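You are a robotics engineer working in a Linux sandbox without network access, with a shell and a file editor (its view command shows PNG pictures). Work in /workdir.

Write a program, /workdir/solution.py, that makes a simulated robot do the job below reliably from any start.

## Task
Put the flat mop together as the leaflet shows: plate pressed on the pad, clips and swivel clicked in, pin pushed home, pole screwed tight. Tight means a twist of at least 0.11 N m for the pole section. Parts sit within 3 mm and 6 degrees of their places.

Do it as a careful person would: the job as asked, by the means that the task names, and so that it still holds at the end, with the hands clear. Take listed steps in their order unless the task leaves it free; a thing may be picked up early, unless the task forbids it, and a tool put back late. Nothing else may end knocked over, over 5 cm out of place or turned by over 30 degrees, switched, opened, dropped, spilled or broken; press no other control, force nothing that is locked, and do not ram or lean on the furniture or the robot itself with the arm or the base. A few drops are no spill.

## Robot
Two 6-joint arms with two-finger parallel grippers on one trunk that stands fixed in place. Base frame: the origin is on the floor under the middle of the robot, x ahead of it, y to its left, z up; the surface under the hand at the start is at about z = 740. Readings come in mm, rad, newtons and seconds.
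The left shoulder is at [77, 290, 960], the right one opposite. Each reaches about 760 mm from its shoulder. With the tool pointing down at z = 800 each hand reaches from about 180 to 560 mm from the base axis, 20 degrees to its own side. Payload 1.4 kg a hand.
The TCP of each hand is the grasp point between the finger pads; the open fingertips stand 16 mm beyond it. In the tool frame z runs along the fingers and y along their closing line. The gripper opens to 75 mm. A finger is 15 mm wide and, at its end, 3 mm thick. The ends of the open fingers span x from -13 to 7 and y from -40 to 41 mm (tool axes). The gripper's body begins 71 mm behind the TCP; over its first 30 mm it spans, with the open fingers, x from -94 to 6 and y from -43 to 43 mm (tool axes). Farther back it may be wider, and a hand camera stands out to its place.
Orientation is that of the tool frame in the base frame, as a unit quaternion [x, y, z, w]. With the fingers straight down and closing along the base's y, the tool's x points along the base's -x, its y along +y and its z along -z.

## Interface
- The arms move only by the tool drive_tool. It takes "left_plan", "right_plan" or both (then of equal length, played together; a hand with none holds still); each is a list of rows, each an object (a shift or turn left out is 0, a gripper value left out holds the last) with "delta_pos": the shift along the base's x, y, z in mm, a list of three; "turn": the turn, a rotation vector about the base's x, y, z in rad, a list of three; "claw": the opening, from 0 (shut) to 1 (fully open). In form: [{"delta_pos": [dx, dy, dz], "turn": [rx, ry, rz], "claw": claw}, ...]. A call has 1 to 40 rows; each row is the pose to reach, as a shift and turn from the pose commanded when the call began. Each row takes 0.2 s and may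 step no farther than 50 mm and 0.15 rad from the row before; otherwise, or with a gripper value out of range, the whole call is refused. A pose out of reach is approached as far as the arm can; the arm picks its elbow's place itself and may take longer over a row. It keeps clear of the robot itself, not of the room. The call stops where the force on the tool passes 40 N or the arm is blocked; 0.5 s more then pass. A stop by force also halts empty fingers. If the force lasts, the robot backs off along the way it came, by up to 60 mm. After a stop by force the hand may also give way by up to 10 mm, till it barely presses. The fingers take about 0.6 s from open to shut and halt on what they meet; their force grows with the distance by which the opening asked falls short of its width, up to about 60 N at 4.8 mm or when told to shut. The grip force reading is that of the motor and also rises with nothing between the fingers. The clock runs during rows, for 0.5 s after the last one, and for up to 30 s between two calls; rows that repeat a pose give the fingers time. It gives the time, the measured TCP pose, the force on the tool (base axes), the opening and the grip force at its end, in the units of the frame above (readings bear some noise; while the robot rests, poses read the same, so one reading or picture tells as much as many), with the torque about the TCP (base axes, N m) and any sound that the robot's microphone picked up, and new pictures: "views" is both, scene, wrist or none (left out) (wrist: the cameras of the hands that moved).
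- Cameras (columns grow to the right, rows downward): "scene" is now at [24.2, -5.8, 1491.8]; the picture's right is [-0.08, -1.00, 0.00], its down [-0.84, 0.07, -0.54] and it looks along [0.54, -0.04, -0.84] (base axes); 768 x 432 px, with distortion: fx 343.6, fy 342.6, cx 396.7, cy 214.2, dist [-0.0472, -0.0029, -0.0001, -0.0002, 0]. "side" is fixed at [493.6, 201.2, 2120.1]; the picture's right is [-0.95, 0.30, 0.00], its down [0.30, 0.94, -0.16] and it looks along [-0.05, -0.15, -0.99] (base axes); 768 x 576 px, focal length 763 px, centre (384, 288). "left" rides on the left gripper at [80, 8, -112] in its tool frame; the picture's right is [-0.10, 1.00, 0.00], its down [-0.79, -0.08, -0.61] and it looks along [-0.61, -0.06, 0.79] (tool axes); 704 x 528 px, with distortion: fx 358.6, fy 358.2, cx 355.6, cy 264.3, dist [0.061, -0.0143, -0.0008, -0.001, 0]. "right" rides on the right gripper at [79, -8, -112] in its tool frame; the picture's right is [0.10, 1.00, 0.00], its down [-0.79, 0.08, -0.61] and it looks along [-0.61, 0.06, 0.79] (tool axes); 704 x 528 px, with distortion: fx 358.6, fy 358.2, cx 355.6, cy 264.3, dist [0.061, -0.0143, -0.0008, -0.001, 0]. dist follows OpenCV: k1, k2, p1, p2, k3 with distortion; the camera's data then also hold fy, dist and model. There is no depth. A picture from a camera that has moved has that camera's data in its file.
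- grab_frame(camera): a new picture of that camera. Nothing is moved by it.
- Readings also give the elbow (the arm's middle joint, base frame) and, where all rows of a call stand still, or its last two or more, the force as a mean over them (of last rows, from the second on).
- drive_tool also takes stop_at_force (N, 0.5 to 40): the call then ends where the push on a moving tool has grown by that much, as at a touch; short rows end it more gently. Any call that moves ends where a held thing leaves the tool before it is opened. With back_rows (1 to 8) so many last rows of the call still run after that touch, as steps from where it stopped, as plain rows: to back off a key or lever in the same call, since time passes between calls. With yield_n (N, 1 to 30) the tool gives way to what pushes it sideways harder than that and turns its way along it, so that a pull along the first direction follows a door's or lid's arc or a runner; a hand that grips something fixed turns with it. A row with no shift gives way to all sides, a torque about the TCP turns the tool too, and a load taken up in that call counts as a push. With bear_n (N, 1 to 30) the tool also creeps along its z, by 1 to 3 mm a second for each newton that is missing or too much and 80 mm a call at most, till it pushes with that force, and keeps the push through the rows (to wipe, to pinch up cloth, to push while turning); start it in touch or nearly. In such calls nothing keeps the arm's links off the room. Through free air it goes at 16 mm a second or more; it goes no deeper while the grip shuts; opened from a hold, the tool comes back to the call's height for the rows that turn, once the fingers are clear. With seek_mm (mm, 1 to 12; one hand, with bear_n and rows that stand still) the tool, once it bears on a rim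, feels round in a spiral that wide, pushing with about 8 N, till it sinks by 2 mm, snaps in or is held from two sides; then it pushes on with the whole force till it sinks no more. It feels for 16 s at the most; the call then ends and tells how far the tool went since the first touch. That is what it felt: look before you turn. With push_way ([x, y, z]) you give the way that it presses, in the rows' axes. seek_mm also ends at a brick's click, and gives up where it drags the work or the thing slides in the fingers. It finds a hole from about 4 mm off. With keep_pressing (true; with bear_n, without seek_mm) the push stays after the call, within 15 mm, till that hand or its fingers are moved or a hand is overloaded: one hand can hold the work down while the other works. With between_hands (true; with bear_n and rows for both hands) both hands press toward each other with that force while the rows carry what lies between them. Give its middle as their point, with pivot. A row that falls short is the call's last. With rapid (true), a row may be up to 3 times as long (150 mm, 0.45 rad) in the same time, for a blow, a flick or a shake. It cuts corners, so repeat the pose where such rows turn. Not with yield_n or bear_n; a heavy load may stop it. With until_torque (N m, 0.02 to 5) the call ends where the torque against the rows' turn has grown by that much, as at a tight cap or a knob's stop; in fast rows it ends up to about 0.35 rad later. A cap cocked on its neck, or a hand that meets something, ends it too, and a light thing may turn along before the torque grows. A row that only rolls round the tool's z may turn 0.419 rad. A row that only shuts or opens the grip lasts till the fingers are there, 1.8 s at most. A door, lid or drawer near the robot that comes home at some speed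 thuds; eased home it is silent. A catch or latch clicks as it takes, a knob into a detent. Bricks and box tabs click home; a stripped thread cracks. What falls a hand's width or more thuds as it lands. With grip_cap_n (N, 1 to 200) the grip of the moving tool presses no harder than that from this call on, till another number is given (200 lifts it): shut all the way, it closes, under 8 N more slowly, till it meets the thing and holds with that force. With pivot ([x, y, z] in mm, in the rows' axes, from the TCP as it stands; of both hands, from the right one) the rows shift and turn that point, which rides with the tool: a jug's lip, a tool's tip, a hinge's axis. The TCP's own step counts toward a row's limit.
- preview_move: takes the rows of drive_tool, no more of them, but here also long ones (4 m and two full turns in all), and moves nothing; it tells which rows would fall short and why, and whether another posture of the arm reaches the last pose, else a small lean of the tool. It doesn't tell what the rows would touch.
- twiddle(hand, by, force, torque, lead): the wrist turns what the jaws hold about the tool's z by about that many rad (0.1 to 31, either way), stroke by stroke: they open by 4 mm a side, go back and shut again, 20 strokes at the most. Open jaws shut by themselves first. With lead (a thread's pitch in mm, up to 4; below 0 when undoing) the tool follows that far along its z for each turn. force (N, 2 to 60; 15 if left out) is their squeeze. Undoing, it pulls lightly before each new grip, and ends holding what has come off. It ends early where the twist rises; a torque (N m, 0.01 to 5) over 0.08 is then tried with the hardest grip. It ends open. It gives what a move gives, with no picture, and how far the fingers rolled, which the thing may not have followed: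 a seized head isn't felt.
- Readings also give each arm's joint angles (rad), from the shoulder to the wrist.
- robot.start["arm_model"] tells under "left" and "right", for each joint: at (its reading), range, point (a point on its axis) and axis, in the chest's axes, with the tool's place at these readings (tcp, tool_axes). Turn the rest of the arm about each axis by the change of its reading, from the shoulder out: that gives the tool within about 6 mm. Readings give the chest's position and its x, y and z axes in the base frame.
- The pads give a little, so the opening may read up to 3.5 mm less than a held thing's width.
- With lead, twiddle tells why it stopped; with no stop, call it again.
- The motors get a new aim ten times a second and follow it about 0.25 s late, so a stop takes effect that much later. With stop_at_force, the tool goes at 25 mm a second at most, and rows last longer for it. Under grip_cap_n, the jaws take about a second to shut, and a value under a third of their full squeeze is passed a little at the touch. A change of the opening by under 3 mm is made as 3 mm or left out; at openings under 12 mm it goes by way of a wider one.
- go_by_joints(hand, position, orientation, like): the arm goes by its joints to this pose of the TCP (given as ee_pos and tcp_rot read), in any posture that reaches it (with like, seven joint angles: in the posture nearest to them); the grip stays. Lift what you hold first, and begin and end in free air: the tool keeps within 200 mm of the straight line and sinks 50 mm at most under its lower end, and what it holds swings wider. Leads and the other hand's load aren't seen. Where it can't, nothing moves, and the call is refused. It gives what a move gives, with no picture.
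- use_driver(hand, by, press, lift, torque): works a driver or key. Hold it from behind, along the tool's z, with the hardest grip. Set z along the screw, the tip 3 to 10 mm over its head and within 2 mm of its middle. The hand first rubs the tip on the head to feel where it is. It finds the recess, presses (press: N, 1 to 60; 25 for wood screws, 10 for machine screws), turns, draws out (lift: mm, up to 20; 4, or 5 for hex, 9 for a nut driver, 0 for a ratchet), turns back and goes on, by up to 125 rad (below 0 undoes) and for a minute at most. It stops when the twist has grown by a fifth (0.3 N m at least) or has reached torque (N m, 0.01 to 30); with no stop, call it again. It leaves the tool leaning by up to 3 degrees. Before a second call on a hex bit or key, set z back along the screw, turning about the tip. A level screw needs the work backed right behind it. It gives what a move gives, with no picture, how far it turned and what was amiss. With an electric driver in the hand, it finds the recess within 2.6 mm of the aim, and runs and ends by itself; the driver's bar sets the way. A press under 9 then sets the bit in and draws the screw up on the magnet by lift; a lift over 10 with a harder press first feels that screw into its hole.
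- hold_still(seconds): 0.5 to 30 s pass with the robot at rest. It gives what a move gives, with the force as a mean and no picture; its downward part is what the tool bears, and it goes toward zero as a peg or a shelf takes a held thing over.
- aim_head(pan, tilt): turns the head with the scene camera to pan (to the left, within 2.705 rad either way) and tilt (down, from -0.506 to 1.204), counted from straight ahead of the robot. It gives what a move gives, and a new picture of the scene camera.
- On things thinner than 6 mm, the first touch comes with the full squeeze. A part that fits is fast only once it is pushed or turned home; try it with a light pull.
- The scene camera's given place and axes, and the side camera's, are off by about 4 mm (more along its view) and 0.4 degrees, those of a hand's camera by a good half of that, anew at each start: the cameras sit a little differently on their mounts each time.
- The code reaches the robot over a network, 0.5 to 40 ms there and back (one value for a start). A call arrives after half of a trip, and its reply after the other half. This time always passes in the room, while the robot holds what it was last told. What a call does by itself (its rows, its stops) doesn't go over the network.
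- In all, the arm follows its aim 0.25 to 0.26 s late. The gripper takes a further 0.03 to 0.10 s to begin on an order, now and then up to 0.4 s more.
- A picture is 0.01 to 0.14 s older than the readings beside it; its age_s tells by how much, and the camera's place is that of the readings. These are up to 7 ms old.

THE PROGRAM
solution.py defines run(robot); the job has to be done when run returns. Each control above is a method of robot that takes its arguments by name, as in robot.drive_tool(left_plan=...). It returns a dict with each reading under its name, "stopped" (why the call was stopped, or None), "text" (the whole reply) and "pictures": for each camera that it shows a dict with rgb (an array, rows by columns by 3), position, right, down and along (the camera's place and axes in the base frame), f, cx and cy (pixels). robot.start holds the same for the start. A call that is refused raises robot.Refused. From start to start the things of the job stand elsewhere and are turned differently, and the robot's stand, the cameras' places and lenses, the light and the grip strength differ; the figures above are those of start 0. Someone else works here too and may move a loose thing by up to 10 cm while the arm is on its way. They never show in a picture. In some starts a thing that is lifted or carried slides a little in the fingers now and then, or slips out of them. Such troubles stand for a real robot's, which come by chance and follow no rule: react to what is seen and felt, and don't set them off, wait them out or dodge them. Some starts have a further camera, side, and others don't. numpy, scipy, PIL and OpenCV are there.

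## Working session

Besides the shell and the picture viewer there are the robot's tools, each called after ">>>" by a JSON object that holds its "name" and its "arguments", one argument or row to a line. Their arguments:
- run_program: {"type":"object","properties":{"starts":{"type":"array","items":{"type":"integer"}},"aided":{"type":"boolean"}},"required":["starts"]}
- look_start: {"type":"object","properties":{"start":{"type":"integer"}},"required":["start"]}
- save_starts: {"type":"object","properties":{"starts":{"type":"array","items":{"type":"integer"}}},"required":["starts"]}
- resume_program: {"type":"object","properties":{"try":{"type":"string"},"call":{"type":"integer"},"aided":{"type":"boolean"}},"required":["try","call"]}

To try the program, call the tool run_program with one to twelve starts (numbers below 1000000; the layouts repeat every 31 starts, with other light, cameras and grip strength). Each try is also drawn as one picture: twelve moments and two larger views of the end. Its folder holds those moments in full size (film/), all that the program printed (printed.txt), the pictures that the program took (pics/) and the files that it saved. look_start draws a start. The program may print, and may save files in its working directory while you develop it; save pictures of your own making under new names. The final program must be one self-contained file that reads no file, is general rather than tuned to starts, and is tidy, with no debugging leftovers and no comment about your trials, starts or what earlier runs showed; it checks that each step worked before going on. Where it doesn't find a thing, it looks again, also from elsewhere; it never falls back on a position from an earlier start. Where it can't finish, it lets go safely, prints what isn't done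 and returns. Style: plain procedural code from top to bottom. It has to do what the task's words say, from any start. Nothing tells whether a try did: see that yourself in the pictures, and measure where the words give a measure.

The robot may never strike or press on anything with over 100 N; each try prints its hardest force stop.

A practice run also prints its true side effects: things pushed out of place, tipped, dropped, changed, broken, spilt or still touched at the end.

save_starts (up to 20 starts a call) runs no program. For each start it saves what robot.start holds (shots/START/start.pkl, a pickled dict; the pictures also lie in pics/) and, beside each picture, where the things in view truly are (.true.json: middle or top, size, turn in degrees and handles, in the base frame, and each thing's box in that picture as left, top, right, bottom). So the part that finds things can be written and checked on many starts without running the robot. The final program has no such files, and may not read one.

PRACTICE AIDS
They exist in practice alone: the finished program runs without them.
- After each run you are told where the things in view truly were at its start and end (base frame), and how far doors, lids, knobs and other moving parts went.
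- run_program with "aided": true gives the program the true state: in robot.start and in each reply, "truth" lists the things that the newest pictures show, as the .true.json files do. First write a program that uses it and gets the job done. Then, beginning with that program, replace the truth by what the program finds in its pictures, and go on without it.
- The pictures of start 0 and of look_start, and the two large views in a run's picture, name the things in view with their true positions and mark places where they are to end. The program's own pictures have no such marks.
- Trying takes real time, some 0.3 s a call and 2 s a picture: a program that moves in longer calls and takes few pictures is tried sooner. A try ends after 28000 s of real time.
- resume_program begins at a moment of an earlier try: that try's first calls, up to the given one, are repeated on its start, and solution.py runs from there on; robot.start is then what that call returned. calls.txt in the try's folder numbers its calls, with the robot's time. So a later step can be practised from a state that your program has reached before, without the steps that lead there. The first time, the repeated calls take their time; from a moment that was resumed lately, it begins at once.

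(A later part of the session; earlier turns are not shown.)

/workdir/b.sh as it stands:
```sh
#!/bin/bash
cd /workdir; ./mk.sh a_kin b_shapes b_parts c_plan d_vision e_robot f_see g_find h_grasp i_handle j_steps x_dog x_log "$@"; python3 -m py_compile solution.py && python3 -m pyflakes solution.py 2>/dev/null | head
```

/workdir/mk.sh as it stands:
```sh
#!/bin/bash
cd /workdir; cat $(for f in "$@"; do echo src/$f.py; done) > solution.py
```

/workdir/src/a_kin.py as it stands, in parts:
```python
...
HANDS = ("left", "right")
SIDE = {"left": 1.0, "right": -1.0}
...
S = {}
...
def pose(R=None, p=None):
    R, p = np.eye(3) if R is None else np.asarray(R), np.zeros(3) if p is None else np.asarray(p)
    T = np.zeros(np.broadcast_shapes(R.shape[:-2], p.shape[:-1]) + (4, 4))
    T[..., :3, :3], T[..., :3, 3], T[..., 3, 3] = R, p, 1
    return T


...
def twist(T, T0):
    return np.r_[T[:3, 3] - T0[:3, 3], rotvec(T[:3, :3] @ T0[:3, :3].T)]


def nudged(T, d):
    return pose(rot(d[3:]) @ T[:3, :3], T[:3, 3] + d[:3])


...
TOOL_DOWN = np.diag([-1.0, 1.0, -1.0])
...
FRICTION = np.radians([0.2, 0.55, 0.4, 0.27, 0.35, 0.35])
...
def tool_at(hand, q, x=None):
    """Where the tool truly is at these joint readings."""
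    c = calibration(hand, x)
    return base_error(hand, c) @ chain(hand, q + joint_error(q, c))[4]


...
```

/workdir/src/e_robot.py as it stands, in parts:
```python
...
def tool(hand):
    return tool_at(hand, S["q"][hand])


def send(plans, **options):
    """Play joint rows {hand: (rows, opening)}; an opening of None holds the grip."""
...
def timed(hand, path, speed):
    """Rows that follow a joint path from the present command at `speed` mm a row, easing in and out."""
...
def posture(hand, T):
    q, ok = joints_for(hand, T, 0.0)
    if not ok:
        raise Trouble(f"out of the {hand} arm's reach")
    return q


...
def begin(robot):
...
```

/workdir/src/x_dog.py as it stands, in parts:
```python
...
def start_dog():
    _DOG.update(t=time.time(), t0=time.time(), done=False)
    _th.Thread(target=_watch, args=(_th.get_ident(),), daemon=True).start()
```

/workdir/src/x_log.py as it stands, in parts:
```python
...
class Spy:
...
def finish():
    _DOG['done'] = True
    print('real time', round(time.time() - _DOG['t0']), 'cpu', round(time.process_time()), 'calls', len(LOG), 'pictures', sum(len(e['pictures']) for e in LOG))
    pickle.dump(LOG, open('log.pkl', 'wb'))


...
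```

```bash
cd /workdir; cat src/g_find.py src/h_grasp.py
```

```text
# ---------------------------------------------------------------- close looks and calibration
# Every close look at the resting plate refines the arms' calibration (a Kalman filter whose last three
# states are the plate's shift and turn on the table).

JOINT_NOISE = np.radians([0.2, 0.15, 0.15, 0.25, 0.2, 0.2])


def mop_pieces():
    return [(FORMS["plate"], np.eye(4))] + [(form_of(name), seat) for name, seat in S["seat"].items() if name != "pad"]


def plate_may_have_moved(mm=30.0, degrees=10.0):
    S["P"][28:, 28:] += np.diag([mm, mm, math.radians(degrees)]) ** 2


def plate_height():
    return TABLE + (PAD_TOP if "pad" in S["seat"] else 0)


def plate_error(hand, seen, x):
    """The twist from where the plate should lie to where a camera's sight of it puts it, and its slope in the states."""
    def error(x):
        lying = nudged(level(S["at"]["plate"], plate_height()), np.r_[x[28:30], 0, 0, 0, x[30]])
        return twist(tool_at(hand, S["q"][hand], x) @ S["mount"][hand] @ seen, lying)

    at = error(x)
    return at, np.array([error(x + 1e-5 * step) - at for step in np.eye(len(x))]).T / 1e-5


def arm_noise(hand, point):
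    J = jacobian(hand, S["q"][hand])
    J[:3] -= skew(point - tool(hand)[:3, 3]) @ J[3:]
    return J @ np.diag(JOINT_NOISE ** 2) @ J.T + np.linalg.inv(belief(0.5, 0.1))


def sight_plate(view):
    """Fit the resting plate in a hand's view and learn from it. Gives the fit, in the frame of the corrected view."""
    hand, expected = view["hand"], S["at"]["plate"]
    H = plate_error(hand, inv(view["T"]) @ expected, S["x"])[1]
    noise = arm_noise(hand, expected[:3, 3])
    cov, best = H @ S["P"] @ H.T + 2 * noise, None
    wide = np.sqrt(np.trace(cov[:3, :3])) > 8
    for attempt in range(8 if wide else 3):
        start = nudged(expected, S["rng"].multivariate_normal(np.zeros(6), cov) * min(attempt, 0.6))
        result = fit([view], [body(mop_pieces(), expected, np.linalg.inv(cov), start)], surroundings("plate", *S["seat"]),
                     (40, 28, 20, 14, 10, 7, 5, 3, 2, 2) if wide or attempt else (12, 8, 5, 3, 2, 2))[0]
        best = result if best is None or result["score"] > best["score"] else best
        if best["score"] > 0.72:
            break
    if best["score"] < 0.5 or best["count"] < 40:
        return None
    seen, x = inv(view["T"]) @ best["T"], S["x"]
    repeats = sum(np.abs(q - S["q"][hand]).max() < 0.2 for q in S["used"].setdefault(hand, []))
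    noise = (noise + 0.4 * np.linalg.inv(best["info"] + belief(100, 30))) * (1 + repeats) ** 2
    for _ in range(3):
        error, H = plate_error(hand, seen, x)
        error = error + H @ (S["x"] - x)
        spread = H @ S["P"] @ H.T + noise
        K = S["P"] @ H.T @ np.linalg.inv(spread)
        x = S["x"] - K @ error
    best["surprise"] = error @ np.linalg.solve(spread, error)
    if best["surprise"] < 40:
        S["used"][hand].append(S["q"][hand])
        put("plate", nudged(level(expected, plate_height()), np.r_[x[28:30], 0, 0, 0, x[30]]))
        S["x"], S["P"] = np.r_[x[:28], 0, 0, 0], S["P"] - K @ H @ S["P"]
        view["T"] = tool(hand) @ S["mount"][hand]
    return dict(best, T=view["T"] @ seen)


def viewpoint(hand, point, name, distance=(190, 260), roll=None, avoid=(), slope=(50, 88), room=22):
    """A clear posture from which a hand's camera sees a point, unlike the sight lines in `avoid`."""
    rng, n = S["rng"], 900
    down, azimuth = np.radians(rng.uniform(*slope, n)), rng.uniform(-math.pi, math.pi, n)
    sight = np.column_stack([np.cos(down) * np.cos(azimuth), np.cos(down) * np.sin(azimuth), -np.sin(down)])
    far = rng.uniform(distance[0], distance[1] + 150, n)
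    R = spin(2, azimuth) @ spin(1, down + math.pi / 2) @ spin(2, rng.uniform(-math.pi, math.pi, n)) @ spin(0, -0.22)
    T = pose(R, point - sight * far[:, None]) @ inv(S["mount"][hand])
    q, ok = joints_for(hand, T, 0.12)
    cost = np.maximum(0, far - distance[1]) / 40 + 2 * np.abs(down - math.radians(sum(slope) / 2))
    cost += 0.4 * np.abs(q - S["q"][hand])[:, 3:].sum(1) if roll is None else 3 * np.abs(q[:, 5] - roll)
    for line in avoid:
        cost += 4 * np.maximum(0, sight @ line - 0.8) / 0.2
    best = np.flatnonzero(ok)[np.argsort(cost[ok])][:120]
    if len(best):
        best = best[clearance(hand, q[best], 75, floor=TABLE + 15, alone=OTHER[hand] not in S["busy"]) > room]
    blockers = [(form, U) for form, U in surroundings(name, "pad", "plate")] + [({"solids": [SHELF]}, np.eye(4))]
    for k in best:
        eye = point - sight[k] * far[k]
        if not any(crosses(form["solids"], apply(inv(U), eye), apply(inv(U), point)[None], 6, 0.8)[0] for form, U in blockers):
            return q[k], sight[k]
    return None, None


def align_camera(hand, views):
    """Correct where a hand's camera sits, by how it sees the open fingers."""
    fits = [fit_one(dict(view, T=S["mount"][hand], free=np.ones_like(view["free"])), finger_edges(hand), np.eye(4),
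                    belief(2.2, 0.25), reaches=(14, 14, 10, 7, 5, 3, 2, 2)) for view in views]
    best = max(fits, key=lambda result: result["score"])
    if best["score"] > 0.55:
        S["mount"][hand] = inv(best["T"]) @ S["mount"][hand]


def calibrate(hand):
    """Look at the plate from three postures to learn how this arm differs from its readings."""
    learnt, lines, shots = 0, [], []
    for roll in (-1.2, 0.0, 1.2, -0.6, 0.6):
        q, line = viewpoint(hand, S["at"]["plate"][:3, 3], "plate", (240, 320), roll, lines, (40, 85), 40)
        if q is not None and learnt < 3:
            travel(hand, q, 75.0)
            lines.append(line)
            shots.append(hand_view(hand))
            if len(shots) == 1:
                mount = S["mount"][hand]
            S["mount"][hand] = mount
            align_camera(hand, shots)
            shots[-1]["T"] = tool(hand) @ S["mount"][hand]
            result = spot_plate(shots[-1])
            learnt += result is not None
            note(hand, 'calibrate', result and (round(result['score'], 2), round(result['surprise'], 1)))
    if learnt < 2:
        raise Trouble(f"the {hand} camera doesn't find the plate")


def spot_plate(view):
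    """Find the resting plate in a hand's view, also if it has been moved."""
    result = sight_plate(view)
    if result is None or result["surprise"] >= 40:
        found = result or search(view, "plate", S["at"]["plate"][:3, 3], 200, apart=S["seat"])
        if not found or (not result and found["match"] < 0.25):
            return None
        before = S["at"]["plate"]
        put("plate", level(nearest_twin("plate", found["T"], before), plate_height()))
        plate_may_have_moved()
        result = sight_plate(view)
        if result is None:
            put("plate", before)
    return result


def spot(view, name):
    """Find a resting thing in a hand's view, first where it was and then round there, and note its place."""
    if name == "plate":
        return spot_plate(view)
    T, result = S["at"][name], None
    if name in S["seen"] or name in ("pad", "holder", "pole"):
        result = fit_one(view, form_of(name), T, belief((5, 5, 2), (1, 1, 5)), surroundings(name), (14, 10, 7, 5, 3, 2, 2))
    if result is None or result["score"] < 0.62:
        found = search(view, name, apply(T, middle_of(name)), 160)
        if found and found["match"] > 0.25 and (result is None or found["score"] > result["score"] + 0.08):
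            result = dict(found, T=nearest_twin(name, found["T"], T))
    note('spot', name, result and (round(result['score'], 2), round(result['count']), round(result.get('match', 9), 2), twist(result['T'], T) * (1, 1, 1, 57, 57, 57)))
    if result is None or result["score"] < 0.4 or result["count"] < 15:
        return None
    put(name, result["T"])
    S["seen"].add(name)
    return result


def hands_by_distance(point):
    return sorted(HANDS, key=lambda hand: np.linalg.norm((point - arm_base(hand))[:2]))


def inspect(name, hands=None):
    """Look at a resting thing from close by, from another side if need be."""
    lines = []
    for _ in range(3):
        point = apply(S["at"][name], middle_of(name))
        for hand in hands or hands_by_distance(point):
            q, line = viewpoint(hand, point, name, (280, 340) if name in ("pad", "plate", "pole") else (190, 240), avoid=lines,
                                slope=(30, 60) if name in ("socket", "pole") else (50, 85))
            if q is not None:
                travel(hand, q, 75.0)
                lines.append(line)
                if spot(hand_view(hand), name):
                    return
                break
    raise Trouble(f"the {kind_of(name)} isn't where it was seen")


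def look_round():
    """Park both arms and find all loose things anew with the head's camera."""
    for hand in HANDS:
        park(hand)
    before, view = dict(S["at"]), head_view()
    names = [name for name in THINGS if name not in S["seat"] and name != "plate"]
    for name in survey(view, names):
        if name in before:
            S["at"][name] = before[name]
    S["seen"].clear()


THINGS = ("leaflet", "plate", "pad", "holder", "pole", "socket", "pin", "fork", "clip1", "clip2")


# ---------------------------------------------------------------- choosing grasps
# A pinch is a point of a part for the fingertips, a closing line, the width there, and its cost for the
# last move and for carrying. A grasp is a pinch with the tool turned somehow about the closing line.

ROUND = [spin(2, a) @ EX for a in np.arange(0, math.pi - 0.01, math.pi / 12)]
PINCHES = {
    "plate": [((0, 0, z), axis, width, cost, cost) for z, cost in ((21, 0), (22.5, 0.3), (24, 0.7)) for axis, width in ((EX, 48.6), (EY, 40.6))],
    "clip": [((0, 0, z), axis, width, cost + more, cost + more) for z, cost in ((18, 0), (19.5, 0.3), (21, 0.7), (14, 0.2), (11, 0.5))
             for axis, width, more in ((EX, 26, 0), (EY, 62, 0.8))],
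    "fork": [((0, 0, 35), EY, 26, 0, 0), ((0, 0, 24), EX, 34, 0.6, 0.6), ((0, 0, 17), EX, 34, 9, 0.1)]
    + [((0, y, z), EX, 34, 9, 0.3) for y in (-4, 4) for z in (15, 20)],
    "socket": [((0, 0, z), axis, 29, cost, cost) for z, cost in ((57, 0), (68, 0.4)) for axis in ROUND],
    "pin": [((0, -12, 0) + side * lift, np.cross(EY, side), 16, cost, cost) for side in (UP, -UP, EX, -EX)
            for lift, cost in ((2.5, 0), (4.5, 0.5))],
    "pole": [((0, 0, z), axis, 22, cost, cost) for z, cost in ((110, 0.2), (140, 0), (170, 0.3), (200, 0.6)) for axis in ROUND],
}
IDEAL_TILT = {"plate": 0.1, "clip": 0.0, "fork": 0.1, "socket": 0.5, "pin": 0.6, "pole": 1.3}
STANDOFF, SPARE = 45.0, 22.0


def grasp_table(kind):
    rows = [(pose(frame(np.cross(axis, (0, 0, 1) if abs(axis[2]) < 0.5 else EY), s * np.asarray(axis)) @ spin(1, a), point)
             @ pose(None, (0, 0, -7)), width, last, carry)
            for point, axis, width, last, carry in PINCHES[kind] for s in (1, -1)
            for a in np.radians(np.arange(0, 360, 10 if kind in ("socket", "pole") else 5))]
    return dict(zip(("T", "width", "last", "carry"), map(np.array, zip(*rows))))


GRASPS = {kind: grasp_table(kind) for kind in PINCHES}


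def open_for(width):
    return min(75.0, width + SPARE)


def grasp_costs(hand, name, place, among, way=None, depth=STANDOFF):
    """What it costs to have these grasps on a part at this place (inf where they can't be had or left)."""
    table, cost = GRASPS[kind_of(name)], np.full(len(GRASPS[kind_of(name)]["T"]), np.inf)
    index = np.flatnonzero(among)
    T = place @ table["T"][index]
    index, T = index[T[:, 2, 2] < 0.1], T[T[:, 2, 2] < 0.1]
    q, ok = joints_for(hand, T, 0.07)
    back, ok_back = joints_for(hand, shifted(T, -STANDOFF * T[:, :3, 2]), 0.02)
    ok &= ok_back & joints_for(hand, shifted(T, -depth * (-UP if way is None else way)), 0.02)[1]
    before = dict(S["at"])
    put(name, place)
    for width in np.unique(table["width"][index[ok]]):
        some = np.flatnonzero(ok & (table["width"][index] == width))
        for postures in (q, (2 * q + back) / 3, back):
            some = some[clearance(hand, postures[some], open_for(width), alone=OTHER[hand] not in S["busy"]) > 1.0] if len(some) else some
        margin = np.minimum(q[some] - Q_LOW, Q_HIGH - q[some])
        cost[index[some]] = 2 * np.exp(-margin / 0.15).sum(1) + 2 * np.maximum(0, 0.95 - q[some, 2]) + 0.1 * np.abs(q[some, 5])
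    S["at"] = before
    return cost


def tool_tilts(name, place):
    return np.arccos(np.clip(-(place @ GRASPS[kind_of(name)]["T"])[:, 2, 2], -1, 1))


def goal_costs(name, goals, way, depth, hands):
    """For each hand, the cost of each grasp at the best of the goals, and which goal that is."""
    table, result = GRASPS[kind_of(name)], {}
    for hand in hands:
        costs = np.array([grasp_costs(hand, name, goal, table["last"] < 5, way, depth) + table["last"]
                          + 3 * np.abs(tool_tilts(name, goal) - IDEAL_TILT[kind_of(name)]) for goal in goals])
        result[hand] = costs.min(0), costs.argmin(0)
    return result


def free_spots(name, count=7):
    """Places on the table, well apart from each other, where a part may be set down for a while."""
    grid = np.array([(x, y, TABLE + 12) for x in range(230, 560, 20) for y in range(-480, 481, 20)], float)
    things = obstacles((name,))[1:]
    room = gaps(grid[:, None], np.zeros(1), things, 130.0)
    cost = 3 * np.maximum(0, 1 - room / 110) + np.abs(grid[:, 0] - 350) / 200 + np.abs(np.abs(grid[:, 1]) - 230) / 400
    cost += 2 * np.maximum(0, 1 - table_margin(grid) / 90) + S["rng"].uniform(0, 0.2, len(grid))
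    cost[(room < 45) | (table_margin(grid) < 45) | kept_free(grid)] = np.inf
    spots = []
    for _ in range(count):
        if np.isfinite(cost.min()):
            spots.append((grid[cost.argmin()], cost.min()))
            cost[np.linalg.norm(grid - spots[-1][0], axis=1) < 110] = np.inf
    return spots


def kept_free(points):
    """Which points lie where the mop is still to go."""
    if "bench" not in S:
        return np.zeros(len(points), bool)
    return (np.abs(apply(inv(S["bench"]), points)[:, :2]) < (215, 100)).all(1)


def plan_relay(name, here, at_goal):
    """The best way to set a part down elsewhere so that it can be taken well: (cost, hand, grasp, place)."""
    table, best = GRASPS[kind_of(name)], (np.inf, None, None, None)
    rests = [np.eye(3)] + [R for R in RESTS.get(kind_of(name), []) if abs(R[2, 2]) < 0.1 and name != "pole"]
    for spot_, spot_cost in free_spots(name):
        for R in rests:
            for yaw in np.arange(0, 2 * math.pi, math.pi / (2 if name == "socket" and R[2, 2] > 0.9 else 6)):
                place = resting(name, spin(2, yaw) @ R, spot_)
                base = spot_cost * 0.5 + (0 if R[2, 2] > 0.9 else 12 + np.linalg.norm(spot_[:2] - (370, 250 * np.sign(spot_[1]))) / 100)
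                moves = []
                for hand, cost in here.items():
                    if base + cost.min() < best[0]:
                        total = cost + grasp_costs(hand, name, place, cost < cost.min() + 4)
                        total += np.maximum(0, tool_tilts(name, place) - 0.5)
                        moves.append((base + total.min(), hand, total.argmin(), place))
                move = min(moves, key=lambda m: m[0], default=best)
                if move[0] < best[0]:
                    then = min([(cost + grasp_costs(hand, name, place, cost < cost.min() + 3)).min()
                                for hand, (cost, _) in at_goal.items() if R[2, 2] > 0.9] + [15.0 if at_goal else 0.0])
                    best = min(best, (move[0] + then, *move[1:]), key=lambda m: m[0])
    return best


def pick_costs(name, hands):
    table, T = GRASPS[kind_of(name)], S["at"][name]
    extra = table["carry"] + np.maximum(0, tool_tilts(name, T) - 0.5) * (name != "pole")
    return {hand: grasp_costs(hand, name, T, np.ones(len(extra), bool)) + extra for hand in hands}


def plan(name, goals, way=None, depth=STANDOFF, hands=HANDS, patience=2.5):
    """How to take a part next: (hand, grasp, where to, whether that is its goal)."""
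    here, at_goal = pick_costs(name, HANDS), goal_costs(name, goals, way, depth, hands)
    ideal = min(cost.min() for cost, _ in at_goal.values())
    if not np.isfinite(ideal):
        raise Trouble(f"the place of the {kind_of(name)} is out of reach")
    cost, hand, grasp = min(((here[hand] + cost).min(), hand, (here[hand] + cost).argmin()) for hand, (cost, _) in at_goal.items())
    if cost > ideal + patience and name not in ("plate", "pole"):
        relay = plan_relay(name, here, at_goal)
        if relay[0] < cost + 1:
            return *relay[1:], False
    if not np.isfinite(cost):
        raise Trouble(f"the {kind_of(name)} can't be taken as it lies")
    return hand, grasp, goals[at_goal[hand][1][grasp]], True
```

```bash
cd /workdir; cat src/i_handle.py src/j_steps.py src/x_dog.py src/x_log.py src/e5.py dev.py
```

```text
# ---------------------------------------------------------------- taking, carrying and setting down


def grip_prior(hand, name):
    return belief((1.5, 0.7, 1.5), (3, 3, 3) if name in ("socket", "pole") else (1.2, 3, 1.2), tool(hand)[:3, :3])


def held_body(hand):
    name = S["load"][hand][0]
    return body(mop_pieces() if name == "plate" else [(form_of(name), np.eye(4))], S["at"][name], grip_prior(hand, name))


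def note_grip(hand, T):
    S["load"][hand] = (S["load"][hand][0], inv(tool(hand)) @ T)
    put(S["load"][hand][0], T)


def check_grip(hand):
    if not -5 < S["opening"][hand] - S["width"][hand] < 2.5:
        raise Trouble(f"the {hand} hand doesn't hold the {kind_of(S['load'][hand][0])}")


def look_at_load(hand, view):
    name, held = S["load"][hand][0], held_body(hand)
    others = surroundings(name, *(S["seat"] if name == "plate" else ()))
    result = fit([view], [held], others, (14, 10, 7, 5, 3, 2, 2))[0]
    for _ in range(8):
        if result["score"] < 0.55:
            start = nudged(held["T"], S["rng"].multivariate_normal(np.zeros(6), 8 * np.linalg.inv(held["prior"])))
            again = fit([view], [dict(held, prior=held["prior"] / 16, start=start)], others, (20, 14, 10, 7, 5, 3, 2, 2))[0]
            result = again if again["score"] > result["score"] + 0.08 else result
    note('load', name, round(result['score'], 2), round(result['count']), D(twist(inv(tool(hand)) @ result['T'], S['load'][hand][1])))
    if result["score"] < 0.3:
        raise Trouble(f"the {kind_of(name)} doesn't sit well in the fingers")
    note_grip(hand, result["T"])


def take(hand, name, grasp):
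    table = GRASPS[kind_of(name)]
    G, width = table["T"][grasp], table["width"][grasp]
    T = S["at"][name] @ G
    travel(hand, posture(hand, shifted(T, -STANDOFF * T[:3, 2])), open_for(width))
    for standoff in (16.0, 0.0):
        result = spot(hand_view(hand), name)
        if result is None:
            S["seen"].discard(name)
            raise Trouble(f"the {kind_of(name)} isn't where it was seen")
        d, T = twist(result["T"] @ G, T), result["T"] @ G
        if np.linalg.norm(d[:3]) > 14 or np.linalg.norm(d[3:]) > 0.2:
            raise Trouble(f"the {kind_of(name)} lies otherwise than it seemed")
        lowest = apply(T, [(x, y, 15) for x in (-4.6, 6.6) for y in (-width / 2, width / 2)])[:, 2].min()
        T = shifted(T, UP * max(0, TABLE + 2.5 - lowest))
        reach(hand, shifted(T, -standoff * T[:3, 2]), 2.0 if standoff else 1.0, 1 if standoff else 3)
    note('at grasp', D(twist(tool(hand), T)))
    set_grip(hand, 0.0)
    grip = inv(tool(hand)) @ result["T"]
    grip[1, 3] -= (grip @ G)[1, 3]
    S["load"][hand], S["width"][hand] = (name, grip), width
    S["seen"].discard(name)
    note('gripped', name, S['opening'][hand], width)
    check_grip(hand)
    slide(hand, shifted(tool(hand), UP * (36 if name == "pole" else 22)), free=False)
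    note_lag(hand, S["q"][hand])
    check_grip(hand)
    look_at_load(hand, hand_view(hand))


def tool_for(hand, place):
    return place @ inv(S["load"][hand][1])


def carry(hand, place):
    travel(hand, posture(hand, tool_for(hand, place)))
    check_grip(hand)


def let_go(hand, away=None):
    """Open the fingers without dragging the part and back the hand off."""
    name, width = S["load"][hand][0], S["width"][hand]
    S["load"][hand] = None
    set_grip(hand, min(75.0, width + 16))
    S["bias"][hand] = np.zeros(6)
    T = tool(hand)
    slide(hand, shifted(T, -STANDOFF * T[:3, 2] if away is None else away))
    if name == "plate":
        put("plate", level(S["at"]["plate"], plate_height()))
        plate_may_have_moved(5, 2)


def set_down(hand, place):
    name = S["load"][hand][0]
    carry(hand, shifted(place, 22 * UP))
    look_at_load(hand, hand_view(hand))
    reach(hand, tool_for(hand, shifted(place, 4 * UP)), 1.0, 2)
    slide(hand, tool_for(hand, shifted(place, -3 * UP)), 3.0, free=False)
    note('set down', name, D(twist(S['at'][name], place)))
    let_go(hand)
    put(name, resting(name, place[:3, :3], apply(S["at"][name], middle_of(name))) if name != "plate" else S["at"][name])
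    S["seen"].add(name)
    spot(hand_view(hand), name)


def fetch(name, goals, way=None, depth=STANDOFF, hands=HANDS):
    """Take a part so that it can go to one of its goals, setting it down to take it anew if need be."""
    for _ in range(5):
        if name not in S["seen"] and name != "plate":
            inspect(name)
        hand, grasp, place, last = plan(name, goals(), way, depth, hands)
        note('plan', name, hand, 'final' if last else 'relay', GRASPS[kind_of(name)]['width'][grasp], 'tilts', np.degrees([tool_tilts(name, S['at'][name])[grasp], tool_tilts(name, place)[grasp]]), place[:3, 3])
        take(hand, name, grasp)
        if last:
            return hand, place
        set_down(hand, place)
    raise Trouble(f"no good grasp on the {kind_of(name)}")


def move_aside(name):
    inspect(name)
    _, hand, grasp, place = plan_relay(name, pick_costs(name, HANDS), {})
    if hand is None:
        raise Trouble(f"the {kind_of(name)} can't be moved aside")
    take(hand, name, grasp)
    set_down(hand, place)


# ---------------------------------------------------------------- the steps of the leaflet

FORK_SEAT = pose(None, (0, 0, PLATE_TOP))
SEATS = {"clip": [pose(None, (s * SLOT_AT, 0, PLATE_TOP - 7.8)) for s in (1, -1)], "fork": [FORK_SEAT],
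         "socket": [shifted(FORK_SEAT, (HOLE_AT - 14) * UP)],
         "pin": [pose(spin(2, a)) @ pose(None, (0, -13, PLATE_TOP + HOLE_AT)) for a in (0, math.pi)],
         "pole": [shifted(FORK_SEAT, (HOLE_AT + 70 - 20) * UP)]}


def prepare():
    clear_the_view()
    call("aim_head", pan=0.0, tilt=1.0)
    view = head_view()
    find_table(view)
    missing = survey(view, THINGS)
    note('survey', missing, S['dbg'])
    plate_may_have_moved(2.0, 0.5)
    for hand in HANDS:
        calibrate(hand)
    note('x', (S['x'][:28] * np.tile(np.r_[1, 1, 1, [57.3] * 11], 2)).round(1))


def lay_plate():
    inspect("pad")
    hand, goal = fetch("plate", lambda: twins("plate", shifted(level(S["at"]["pad"], TABLE), PAD_TOP * UP)))
    seat = inv(level(S["at"]["pad"], TABLE)) @ goal
    carry(hand, shifted(goal, 20 * UP))
    for height in (5, 5, 4):
        views = [hand_view(hand), dict(head_view(), loose=belief(6, 0.5))]
        plate, pad = fit(views, [held_body(hand), body([(FORMS["pad"], np.eye(4))], S["at"]["pad"], belief((3, 3, 1.5), (0.3, 0.3, 0.8)))],
                         surroundings("plate", "pad"))
        note_grip(hand, plate["T"])
        goal = pad["T"] @ seat
        note('hover', round(plate['score'], 2), round(pad['score'], 2), D(twist(plate['T'], goal)), np.sqrt(np.diag(pad['cov']))[:3], truly('pad', 'plate'))
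        note('reach', reach(hand, tool_for(hand, shifted(goal, height * UP))))
    slide(hand, tool_for(hand, shifted(goal, -2 * UP)), 2.0, free=False)
    hand_view(hand)
    note('down', D(twist(S['at']['plate'], goal)), S['force'][hand], truly('pad', 'plate'))
    T = tool(hand)
    for force in (5, 10, 15, 20, 25, 30):
        press(hand, T, -force * UP)
        note('press', force, D(twist(tool(hand), T)), S['force'][hand])
    press(hand, T, 0 * UP, ramp=8)
    hand_view(hand)
    note('pressed', truly('pad', 'plate'))
    S["seat"]["pad"] = inv(seat)
    slide(hand, shifted(tool(hand), 25 * UP), free=False)
    hand_view(hand); head_view()
    note('lifted', truly('pad', 'plate'))
    set_down(hand, pose(spin(2, math.copysign(QUARTER, heading(S["at"]["plate"]))), (385, 10, TABLE + PAD_TOP)))


def sight_seat(hand, seat):
    """Measure the held part and the mop in one picture. Gives the part's goal as that picture shows it."""
    view, name = hand_view(hand), S["load"][hand][0]
    sight_plate(view)
    held, mop = fit([view], [held_body(hand), body(mop_pieces(), S["at"]["plate"], belief((2.5, 2.5, 2), (0.4, 0.4, 0.7)))],
                    surroundings(name, "plate", *S["seat"]))
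    note_grip(hand, held["T"])
    note('seat', name, round(held['score'], 2), round(mop['score'], 2), D(twist(held['T'], mop['T'] @ seat)), 'sd', np.sqrt(np.diag(held['cov']))[:3], np.sqrt(np.diag(mop['cov']))[:3])
    return mop["T"] @ seat


def push_in(name, seats, depth):
    inspect("plate")
    hand, goal = fetch(name, lambda: [T for seat in seats for T in twins(name, S["at"]["plate"] @ seat)], depth=depth + 22)
    seat = min((T for seat in seats for T in twins(name, seat)), key=lambda T: np.abs(S["at"]["plate"] @ T - goal).sum())
    carry(hand, shifted(S["at"]["plate"] @ seat, (depth + 20) * UP))
    for _ in range(3):
        goal = sight_seat(hand, seat)
        for k in range(4):
            m = reach(hand, tool_for(hand, shifted(goal, (depth + 2.5) * UP)), 0.5, 1)
            note('  reach', round(m, 2))
            if m < 0.5: break
    goal = sight_seat(hand, seat)
    slide(hand, tool_for(hand, goal), 2.0, free=False)
    note('down', D(twist(S['at'][name], goal)), S['force'][hand])
    goal = sight_seat(hand, seat)
    for force in (4, 8, 12, 16, 20, 25, 30):
        T = tool_for(hand, shifted(goal, UP * (S["at"][name][2, 3] - goal[2, 3]) / 2))
        press(hand, T, -force * UP)
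        note('press', force, D(twist(S['at'][name], goal)), S['force'][hand])
    press(hand, tool(hand), 0 * UP, ramp=8)
    sight_seat(hand, seat)
    note(truly('plate', kind_of(name)))
    let_go(hand)
    S["seat"][name] = seat
    put("plate", S["at"]["plate"])
    plate_may_have_moved(2, 0.5)
    return seat

# ---- development watchdog
import threading as _th, ctypes as _ct
_DOG = {'t': time.time(), 'in_call': False, 'n': 0, 't0': time.time(), 'limit': 2400}


class Watchdog(BaseException):
    pass


def _watch(ident):
    while not _DOG.get('done'):
        _th.Event().wait(2)
        if (not _DOG['in_call'] and time.time() - _DOG['t'] > 150) or time.time() - _DOG['t0'] > _DOG['limit']:
            _ct.pythonapi.PyThreadState_SetAsyncExc(_ct.c_ulong(ident), _ct.py_object(Watchdog))
            _DOG['t'] = time.time(); _DOG['t0'] += 60


def start_dog():
    _DOG.update(t=time.time(), t0=time.time(), done=False)
    _th.Thread(target=_watch, args=(_th.get_ident(),), daemon=True).start()


# ---- development logging
import pickle
LOG = []
np.set_printoptions(precision=2, suppress=True, linewidth=170)


class Spy:
    def __init__(self, robot):
        self.robot = robot; self.start = robot.start; self.Refused = robot.Refused
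        self.keep('start', {}, robot.start)

    def keep(self, name, kw, r):
        e = {k: v for k, v in r.items() if k not in ('pictures', 'text')}
        e['pictures'] = {c: dict(p, rgb=cv2.imencode('.jpg', p['rgb'][:, :, ::-1], [cv2.IMWRITE_JPEG_QUALITY, 97, cv2.IMWRITE_JPEG_SAMPLING_FACTOR, cv2.IMWRITE_JPEG_SAMPLING_FACTOR_444])[1]) for c, p in r.get('pictures', {}).items()}
        e['call'] = name; e['kw'] = kw
        e['S'] = pickle.loads(pickle.dumps({k: v for k, v in S.items() if k not in ('robot', 'views')}))
        LOG.append(e)

    def __getattr__(self, name):
        def f(**kw):
            _DOG['in_call'] = True
            try: r = getattr(self.robot, name)(**kw)
            finally: _DOG.update(in_call=False, t=time.time())
            self.keep(name, kw, r)
            extra = {k: v for k, v in r.items() if k not in self.start and k not in ('stopped', 'text', 'taken', 'pictures', 'truth') and 'allow a turn' not in k and 'mean force' not in k}
            if extra or r.get('stopped'): note('REPLY', name, r.get('stopped'), extra)
            return r
        return f


def note(*a):
    t = [e['time'] for e in LOG if 'time' in e]
    print(f'[{len(LOG) - 1} t={t[-1]:.0f}]', *a, flush=True)


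def finish():
    _DOG['done'] = True
    print('real time', round(time.time() - _DOG['t0']), 'cpu', round(time.process_time()), 'calls', len(LOG), 'pictures', sum(len(e['pictures']) for e in LOG))
    pickle.dump(LOG, open('log.pkl', 'wb'))


def truth_things(r):
    names = {'mop pad': 'pad', 'mop plate': 'plate', 'pole socket': 'socket', 'hinge pin': 'pin', 'end clip': 'clip', 'swivel fork': 'fork', 'pole section': 'pole', 'mop parts holder': 'holder', 'mop leaflet': 'leaflet'}
    out = {}
    for t in r['truth']:
        n = names[t['name']]; R = spin(2, math.radians(t['yaw']))
        mid = {'pin': (0, 5.5, 0)}.get(n, (0, 0, t['size'][2] / 2))
        if n == 'fork' and t['tilt'] > 45: R = R @ spin(0, math.pi / 2)
        if n == 'clip': n += '2' if 'clip1' in out else '1'
        out[n] = pose(R, np.array(t['centre']) - R @ mid)
    return out


def truly(*names):
    r = [e for e in LOG if e.get('truth')]
    return [(t['name'], t['centre'], t['yaw'], t['tilt']) for t in r[-1]['truth'] if any(n in t['name'] for n in names)] if r else ''


def D(d):
    return np.asarray(d) * (1, 1, 1, 57.3, 57.3, 57.3)


def resume_state(robot):
    import base64, zlib
    S.clear(); S.update(pickle.loads(zlib.decompress(base64.b64decode(STATE)))); S['robot'] = robot; take_readings(robot.start)


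def run(robot):
    start_dog(); robot = Spy(robot); begin(robot); S['width'] = {}
    try:
        prepare()
        lay_plate()
        seat = push_in("clip1", SEATS["clip"], 8)
        push_in("clip2", [T for T in SEATS["clip"] if T[0, 3] * seat[0, 3] < 0], 8)
        push_in("fork", SEATS["fork"], 13)
    except Trouble as e:
        note('TROUBLE', e)
    finally:
        finish()
import sys,pickle,glob
for f in ('a_kin','b_shapes','b_parts','c_plan','d_vision','e_robot','f_see','g_find','h_grasp','x_dog','x_log'):
    exec(open(f'/workdir/src/{f}.py').read())
from lg import pic,crop
from mont import mont
exec(open('/workdir/viz.py').read())
def load(run,start=None):
    d=glob.glob(f'/workdir/runs/{int(run):03d}_start{"*" if start is None else start}')[0]
    return pickle.load(open(d+'/log.pkl','rb'))
def restore(e):
    S.clear(); S.update(pickle.loads(pickle.dumps(e['S']))); take_readings(e)
```

```bash
cd /workdir; cat src/e6.py t10.py; python3 t10.py | head -120
```

```text
def run(robot):
    start_dog(); robot = Spy(robot); begin(robot)
    try:
        rng = np.random.default_rng(1)
        base = {h: S['q'][h].copy() for h in HANDS}
        for k in range(40):
            plans = {}
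            for h in HANDS:
                step = np.radians(rng.uniform(-1.3, 1.3, 6)) * (rng.random(6) < 0.8) - 0.15 * (S['cmd'][h] - base[h])
                n = 1 if k < 20 else 5
                plans[h] = (np.array([S['cmd'][h] + step * (i + 1) / n for i in range(n)]), None)
            send(plans)
            call('hold_still', seconds=0.5); call('hold_still', seconds=1.0)
    finally:
        finish()
exec(open('dev.py').read())
L=load(10); d=np.degrees
for h in HANDS:
    C=[];Q=[]
    for i in range(1,121,3):
        qs=[]
        for k in range(3): restore(L[i+k]); qs.append(S['q'][h])
        C.append(S['cmd'][h]); Q.append(qs)
    C,Q=d(np.array(C)),d(np.array(Q)); lag=C[:,None]-Q
    print(h,'late motion rms 0-1',np.sqrt(((Q[:20,1]-Q[:20,0])**2).mean(0)),np.sqrt(((Q[20:,1]-Q[20:,0])**2).mean(0)),'1-2',np.sqrt(((Q[:,2]-Q[:,1])**2).mean(0)))
    if h=='right':
      for j in (0,1,3):
        print('joint',j)
        print(' | '.join(f'{C[k,j]-C[k-1,j]:+.2f} {Q[k,2,j]-Q[k-1,2,j]:+.2f} [{lag[k,0,j]:+.2f} {lag[k,1,j]:+.2f} {lag[k,2,j]:+.2f}]'+('\n' if k%4==0 else '') for k in range(1,40)))
left late motion rms 0-1 [0.03 0.03 0.06 0.04 0.05 0.02] [0.06 0.03 0.03 0.03 0.03 0.04] 1-2 [0.01 0.02 0.02 0.01 0.01 0.01]
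right late motion rms 0-1 [0.04 0.06 0.04 0.05 0.03 0.05] [0.01 0.01 0.03 0.04 0.04 0.02] 1-2 [0.01 0.02 0.03 0.02 0.02 0.02]
joint 0
-1.13 -1.15 [-0.33 -0.22 -0.22] | -0.35 -0.41 [-0.16 -0.17 -0.16] | +1.15 +0.72 [+0.26 +0.26 +0.28] | +1.41 +1.59 [+0.10 +0.10 +0.10]
 | +1.13 +1.23 [+0.01 -0.01 +0.00] | -1.08 -0.69 [-0.41 -0.39 -0.39] | -0.10 -0.22 [-0.24 -0.27 -0.27] | +0.85 +0.40 [+0.19 +0.19 +0.19]
 | -0.22 -0.02 [-0.01 -0.02 -0.01] | -0.37 -0.28 [-0.10 -0.10 -0.10] | +0.98 +0.69 [+0.29 +0.19 +0.19] | -0.28 -0.06 [-0.04 -0.02 -0.02]
 | -0.58 -0.42 [-0.21 -0.18 -0.18] | -0.89 -0.74 [-0.34 -0.34 -0.34] | -0.78 -0.76 [-0.38 -0.38 -0.36] | +0.92 +0.61 [-0.02 -0.05 -0.05]
 | +0.44 +0.39 [+0.00 +0.00 +0.00] | +0.46 +0.52 [-0.05 -0.05 -0.05] | -0.17 -0.25 [+0.02 +0.02 +0.03] | -0.90 -0.97 [+0.08 +0.09 +0.09]
 | +1.00 +0.97 [+0.13 +0.13 +0.13] | +0.97 +0.73 [+0.40 +0.38 +0.38] | -0.26 -0.03 [+0.15 +0.15 +0.15] | -0.27 -0.24 [+0.15 +0.12 +0.12]
 | +0.71 +0.78 [+0.06 +0.06 +0.05] | -1.07 -0.59 [-0.42 -0.43 -0.43] | +0.17 -0.00 [-0.25 -0.25 -0.25] | -0.38 -0.35 [-0.29 -0.28 -0.28]
 | -0.57 -0.59 [-0.27 -0.27 -0.27] | +0.73 +0.16 [+0.32 +0.30 +0.30] | +0.67 +0.84 [+0.13 +0.12 +0.12] | -0.77 -0.39 [-0.25 -0.25 -0.25]
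 | -0.15 -0.21 [-0.23 -0.20 -0.19] | -1.41 -1.57 [-0.01 -0.03 -0.03] | -0.69 -0.70 [-0.04 -0.03 -0.03] | -0.33 -0.19 [-0.16 -0.16 -0.16]
 | +0.24 -0.07 [+0.14 +0.15 +0.14] | +0.20 +0.22 [+0.11 +0.11 +0.13] | -0.18 -0.08 [+0.03 +0.03 +0.03]
joint 1
-0.04 -0.02 [+0.43 +0.44 +0.43] | -1.39 -0.19 [-0.76 -0.76 -0.76] | -1.04 -1.67 [-0.18 -0.18 -0.13] | -0.41 +0.08 [-0.61 -0.61 -0.63]
 | +1.03 +0.09 [+0.31 +0.36 +0.32] | -0.12 +0.00 [+0.21 +0.21 +0.20] | +0.03 -0.02 [+0.22 +0.26 +0.25] | +0.18 +0.29 [+0.14 +0.14 +0.13]
 | -0.70 -0.03 [-0.51 -0.53 -0.53] | +0.74 -0.04 [+0.26 +0.24 +0.24] | +0.46 +0.38 [+0.30 +0.33 +0.32] | +0.21 +0.28 [+0.26 +0.25 +0.24]
 | -1.10 -0.38 [-0.58 -0.49 -0.49] | +0.93 +0.02 [+0.43 +0.43 +0.43] | +0.07 +0.02 [+0.52 +0.52 +0.48] | -0.03 +0.04 [+0.42 +0.41 +0.41]
 | -0.09 +0.03 [+0.28 +0.28 +0.28] | +0.08 +0.02 [+0.35 +0.35 +0.34] | +0.07 -0.05 [+0.45 +0.45 +0.46] | +0.22 +0.19 [+0.48 +0.49 +0.48]
 | +0.63 +0.51 [+0.61 +0.61 +0.60] | +0.97 +0.86 [+0.74 +0.72 +0.71] | -0.22 +0.03 [+0.46 +0.46 +0.46] | -0.78 -0.06 [-0.27 -0.27 -0.25]
 | +1.03 +0.14 [+0.63 +0.63 +0.64] | -0.23 +0.43 [+0.02 -0.02 -0.02] | +0.64 +0.15 [+0.47 +0.47 +0.47] | -0.86 -0.02 [-0.38 -0.37 -0.37]
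 | -0.63 -0.45 [-0.55 -0.55 -0.55] | -0.50 -0.40 [-0.67 -0.64 -0.65] | +0.01 -0.16 [-0.48 -0.47 -0.47] | +0.01 -0.07 [-0.37 -0.37 -0.39]
 | -1.09 -0.75 [-0.71 -0.73 -0.73] | +0.17 -0.07 [-0.47 -0.50 -0.49] | +0.53 +0.00 [+0.05 +0.05 +0.04] | -0.01 +0.02 [+0.01 +0.01 +0.01]
 | +0.43 +0.27 [+0.18 +0.17 +0.16] | +0.00 -0.06 [+0.26 +0.26 +0.22] | +0.05 +0.04 [+0.23 +0.23 +0.24]
joint 3
-1.12 -0.81 [-0.46 -0.42 -0.42] | +0.19 -0.09 [-0.16 -0.15 -0.15] | -0.71 -0.94 [+0.02 +0.03 +0.08] | -0.84 -0.34 [-0.45 -0.41 -0.42]
 | +1.07 +0.40 [+0.27 +0.29 +0.24] | +1.12 +0.90 [+0.48 +0.48 +0.46] | +1.12 +1.33 [+0.21 +0.26 +0.25] | -0.66 -0.07 [-0.26 -0.33 -0.33]
 | -0.01 -0.21 [-0.12 -0.12 -0.12] | -0.00 -0.05 [-0.06 -0.06 -0.07] | -0.00 +0.00 [-0.15 -0.07 -0.08] | -0.01 +0.20 [-0.33 -0.28 -0.28]
 | -1.18 -1.26 [-0.32 -0.20 -0.20] | +1.25 +0.75 [+0.29 +0.29 +0.29] | -0.01 +0.25 [+0.07 +0.07 +0.03] | -0.57 -0.46 [-0.07 -0.07 -0.07]
 | +0.62 +0.40 [+0.14 +0.14 +0.14] | +1.07 +1.13 [+0.07 +0.08 +0.08] | -0.77 -0.73 [+0.03 +0.03 +0.03] | +1.05 +0.99 [+0.10 +0.10 +0.10]
 | -0.26 -0.24 [+0.08 +0.08 +0.08] | +0.28 +0.31 [+0.08 +0.03 +0.05] | -0.11 -0.08 [+0.00 +0.01 +0.01] | -0.49 -0.19 [-0.32 -0.29 -0.29]
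 | +0.10 -0.13 [-0.07 -0.07 -0.05] | -0.11 -0.12 [+0.05 -0.04 -0.04] | -1.01 -1.01 [-0.06 -0.06 -0.05] | +0.02 +0.08 [-0.10 -0.10 -0.10]
 | -0.45 -0.44 [-0.11 -0.11 -0.11] | -0.93 -0.77 [-0.29 -0.25 -0.27] | +0.60 +0.38 [-0.06 -0.05 -0.05] | +1.33 +0.90 [+0.39 +0.39 +0.38]
 | +1.11 +1.40 [+0.18 +0.09 +0.09] | +0.44 +0.33 [+0.24 +0.20 +0.20] | -1.10 -0.36 [-0.52 -0.52 -0.54] | +0.34 -0.11 [-0.08 -0.08 -0.08]
 | +1.00 +1.19 [-0.25 -0.25 -0.26] | -0.33 -0.63 [+0.06 +0.06 +0.03] | +0.46 +0.47 [+0.01 +0.01 +0.02]
```

```bash
cd /workdir; cat > src/e7.py <<'EOF'

def run(robot):
    start_dog(); robot = Spy(robot); begin(robot)
    R = {}
    try:
        rng = np.random.default_rng(1)
        home = {h: posture(h, pose(TOOL_DOWN, (400, 150 * SIDE[h], 930))) for h in HANDS}
        send({h: (timed(h, [home[h]], 20), None) for h in HANDS})
        for trial in range(25):
            mode = 'ABCDE'[trial % 5]
            goal = {h: posture(h, nudged(tool_at(h, home[h]), np.r_[rng.uniform(-20, 20, 3), rng.uniform(-0.1, 0.1, 3)])) for h in HANDS}
            send({h: (np.linspace(S['cmd'][h], goal[h], 5)[1:], None) for h in HANDS})
            errs = {h: [twist(tool(h), tool_at(h, goal[h]))] for h in HANDS}
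            for k in range(5):
                plans = {}
                for h in HANDS:
                    e = goal[h] - S['q'][h]; c = S['cmd'][h]
                    if mode == 'A':
                        rows = np.linspace(c, c + e, 4)[1:]
                    elif mode in 'BE':
                        c = c + e * (k > 0)
                        n = 2 if mode == 'B' else 1
                        rows = np.array([c + (FRICTION + np.radians(a)) * (-1) ** i for i, a in enumerate((0.3, 0.2, 0.12, 0.05, -0.02, -0.1, -0.15)) for _ in range(n)] + [c])
                    elif mode == 'C':
                        lag = c - S['q'][h]
                        back = (np.abs(e) > 0.001) & (lag * e < 0)
                        rows = np.linspace(c, c + e - back * lag * 1.5, 4)[1:]
                    else:
                        c = c + e if k else c + FRICTION
                        b = c - 2 * FRICTION - np.radians(0.4)
                        rows = np.vstack([b, b, np.linspace(b, c, 6)[1:]])
                    plans[h] = (rows, None)
                send(plans)
                for h in HANDS: errs[h].append(twist(tool(h), tool_at(h, goal[h])))
            R.setdefault(mode, []).extend(errs.values())
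        for m, E in R.items():
            E = np.array(E)
            print(m, 'xy', np.sqrt((E[..., :2] ** 2).sum(-1).mean(0)), 'z', np.sqrt((E[..., 2] ** 2).mean(0)), 'deg', np.sqrt((E[..., 3:] ** 2).sum(-1).mean(0)) * 57.3)
    finally:
        finish()
EOF
./b.sh e7
```

```text
(no output)
```

>>> {"name": "run_program", "arguments": {
  "starts": [13,3],
  "aided": true
}}

```text
start 13: the program ran to its end; ended at 283 s after 151 calls; force stops 0; side effects: none; picture: runs/011_start13/film.png
truly, at the start (base frame, mm): mop pad middle [401.0, -52.0, 744.0], turned -90.0 degrees; mop plate middle [245.0, -15.0, 752.0], turned 78.0 degrees; pole socket middle [337.0, -328.0, 782.0], turned 21.0 degrees; hinge pin middle [314.0, -385.0, 748.0], turned 109.0 degrees; end clip middle [257.0, 278.0, 751.0], turned 169.0 degrees; end clip middle [443.0, 195.0, 751.0], turned -16.0 degrees; swivel fork middle [401.0, 316.0, 753.0], turned -98.0 degrees; pole section middle [442.0, -468.0, 885.0], turned -94.0 degrees; mop parts holder middle [444.0, -428.0, 758.0], turned -94.0 degrees
truly, at the end (base frame, mm): mop pad middle [401.0, -52.0, 744.0], turned -90.0 degrees; mop plate middle [245.0, -15.0, 752.0], turned 78.0 degrees; pole socket middle [337.0, -328.0, 782.0], turned 21.0 degrees; hinge pin middle [314.0, -385.0, 748.0], turned 109.0 degrees; end clip middle [257.0, 278.0, 751.0], turned 169.0 degrees; end clip middle [443.0, 195.0, 751.0], turned -16.0 degrees; swivel fork middle [401.0, 316.0, 753.0], turned -98.0 degrees; pole section middle [442.0, -468.0, 885.0], turned -94.0 degrees; mop leaflet middle [700.0, -204.0, 873.0], turned -81.0 degrees; mop parts holder middle [444.0, -428.0, 758.0], turned -94.0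 degrees
A xy [1.79 0.82 1.14 1.14 0.82 0.79] z [3.37 0.57 0.79 2.17 1.87 1.66] deg [0.9  0.26 0.24 0.39 0.35 0.33]
B xy [1.93 1.49 1.86 1.49 1.54 1.44] z [2.88 1.64 2.71 2.05 1.66 1.93] deg [0.79 0.39 0.5  0.3  0.33 0.39]
C xy [1.65 0.93 1.4  1.26 1.22 1.38] z [3.5  1.   1.26 1.54 0.97 1.58] deg [0.9  0.29 0.42 0.28 0.25 0.33]
D xy [1.5  1.62 1.25 1.69 1.31 1.38] z [2.56 1.17 1.01 1.69 1.43 1.67] deg [0.76 0.37 0.38 0.4  0.43 0.5 ]
E xy [1.35 1.12 1.75 1.51 1.37 1.01] z [3.87 1.63 1.69 1.78 1.21 1.45] deg [0.84 0.42 0.34 0.27 0.29 0.34]
real time 134 cpu 2 calls 152 pictures 4

start 3: the program ran to its end; ended at 288 s after 151 calls; force stops 0; side effects: none; picture: runs/011_start3/film.png
truly, at the start (base frame, mm): mop pad middle [422.0, -52.0, 744.0], turned -99.0 degrees; mop plate middle [242.0, -43.0, 752.0], turned -97.0 degrees; pole socket middle [438.0, -520.0, 782.0], turned -65.0 degrees; hinge pin middle [524.0, -323.0, 748.0], turned -38.0 degrees; end clip middle [265.0, 194.0, 751.0], turned 87.0 degrees; end clip middle [335.0, 376.0, 751.0], turned -89.0 degrees; swivel fork middle [455.0, 202.0, 753.0], turned 126.0 degrees; pole section middle [341.0, -396.0, 885.0], turned -124.0 degrees; mop parts holder middle [363.0, -363.0, 758.0], turned -124.0 degrees; mop leaflet middle [656.0, -17.0, 873.0], turned -89.0 degrees
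truly, at the end (base frame, mm): mop pad middle [422.0, -52.0, 744.0], turned -99.0 degrees; mop plate middle [242.0, -43.0, 752.0], turned -97.0 degrees; pole socket middle [438.0, -520.0, 782.0], turned -65.0 degrees; hinge pin middle [524.0, -323.0, 748.0], turned -38.0 degrees; end clip middle [265.0, 194.0, 751.0], turned 87.0 degrees; end clip middle [335.0, 376.0, 751.0], turned -89.0 degrees; swivel fork middle [455.0, 202.0, 753.0], turned 126.0 degrees; pole section middle [341.0, -396.0, 885.0], turned -124.0 degrees; mop leaflet middle [656.0, -17.0, 873.0], turned -89.0 degrees; mop parts holder middle [363.0, -363.0, 758.0], turned -124.0 degrees
A xy [1.78 0.98 0.69 0.84 1.06 0.74] z [3.32 1.07 0.89 1.32 1.16 1.43] deg [0.74 0.42 0.33 0.41 0.35 0.26]
B xy [1.76 1.04 1.17 1.02 1.1  0.98] z [2.7  1.4  0.88 0.94 0.51 0.63] deg [0.75 0.44 0.35 0.27 0.26 0.27]
C xy [1.97 1.11 1.25 0.68 0.97 1.23] z [3.5  1.1  1.15 1.16 1.24 1.1 ] deg [0.87 0.37 0.39 0.22 0.24 0.35]
D xy [1.57 1.25 1.05 0.68 0.86 1.  ] z [2.66 0.97 1.1  0.88 0.98 0.74] deg [0.77 0.39 0.39 0.33 0.31 0.23]
E xy [1.65 1.12 1.38 1.05 1.09 0.77] z [3.93 1.53 0.82 1.88 1.35 0.57] deg [0.89 0.39 0.33 0.26 0.32 0.25]
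real time 135 cpu 2 calls 152 pictures 4
```

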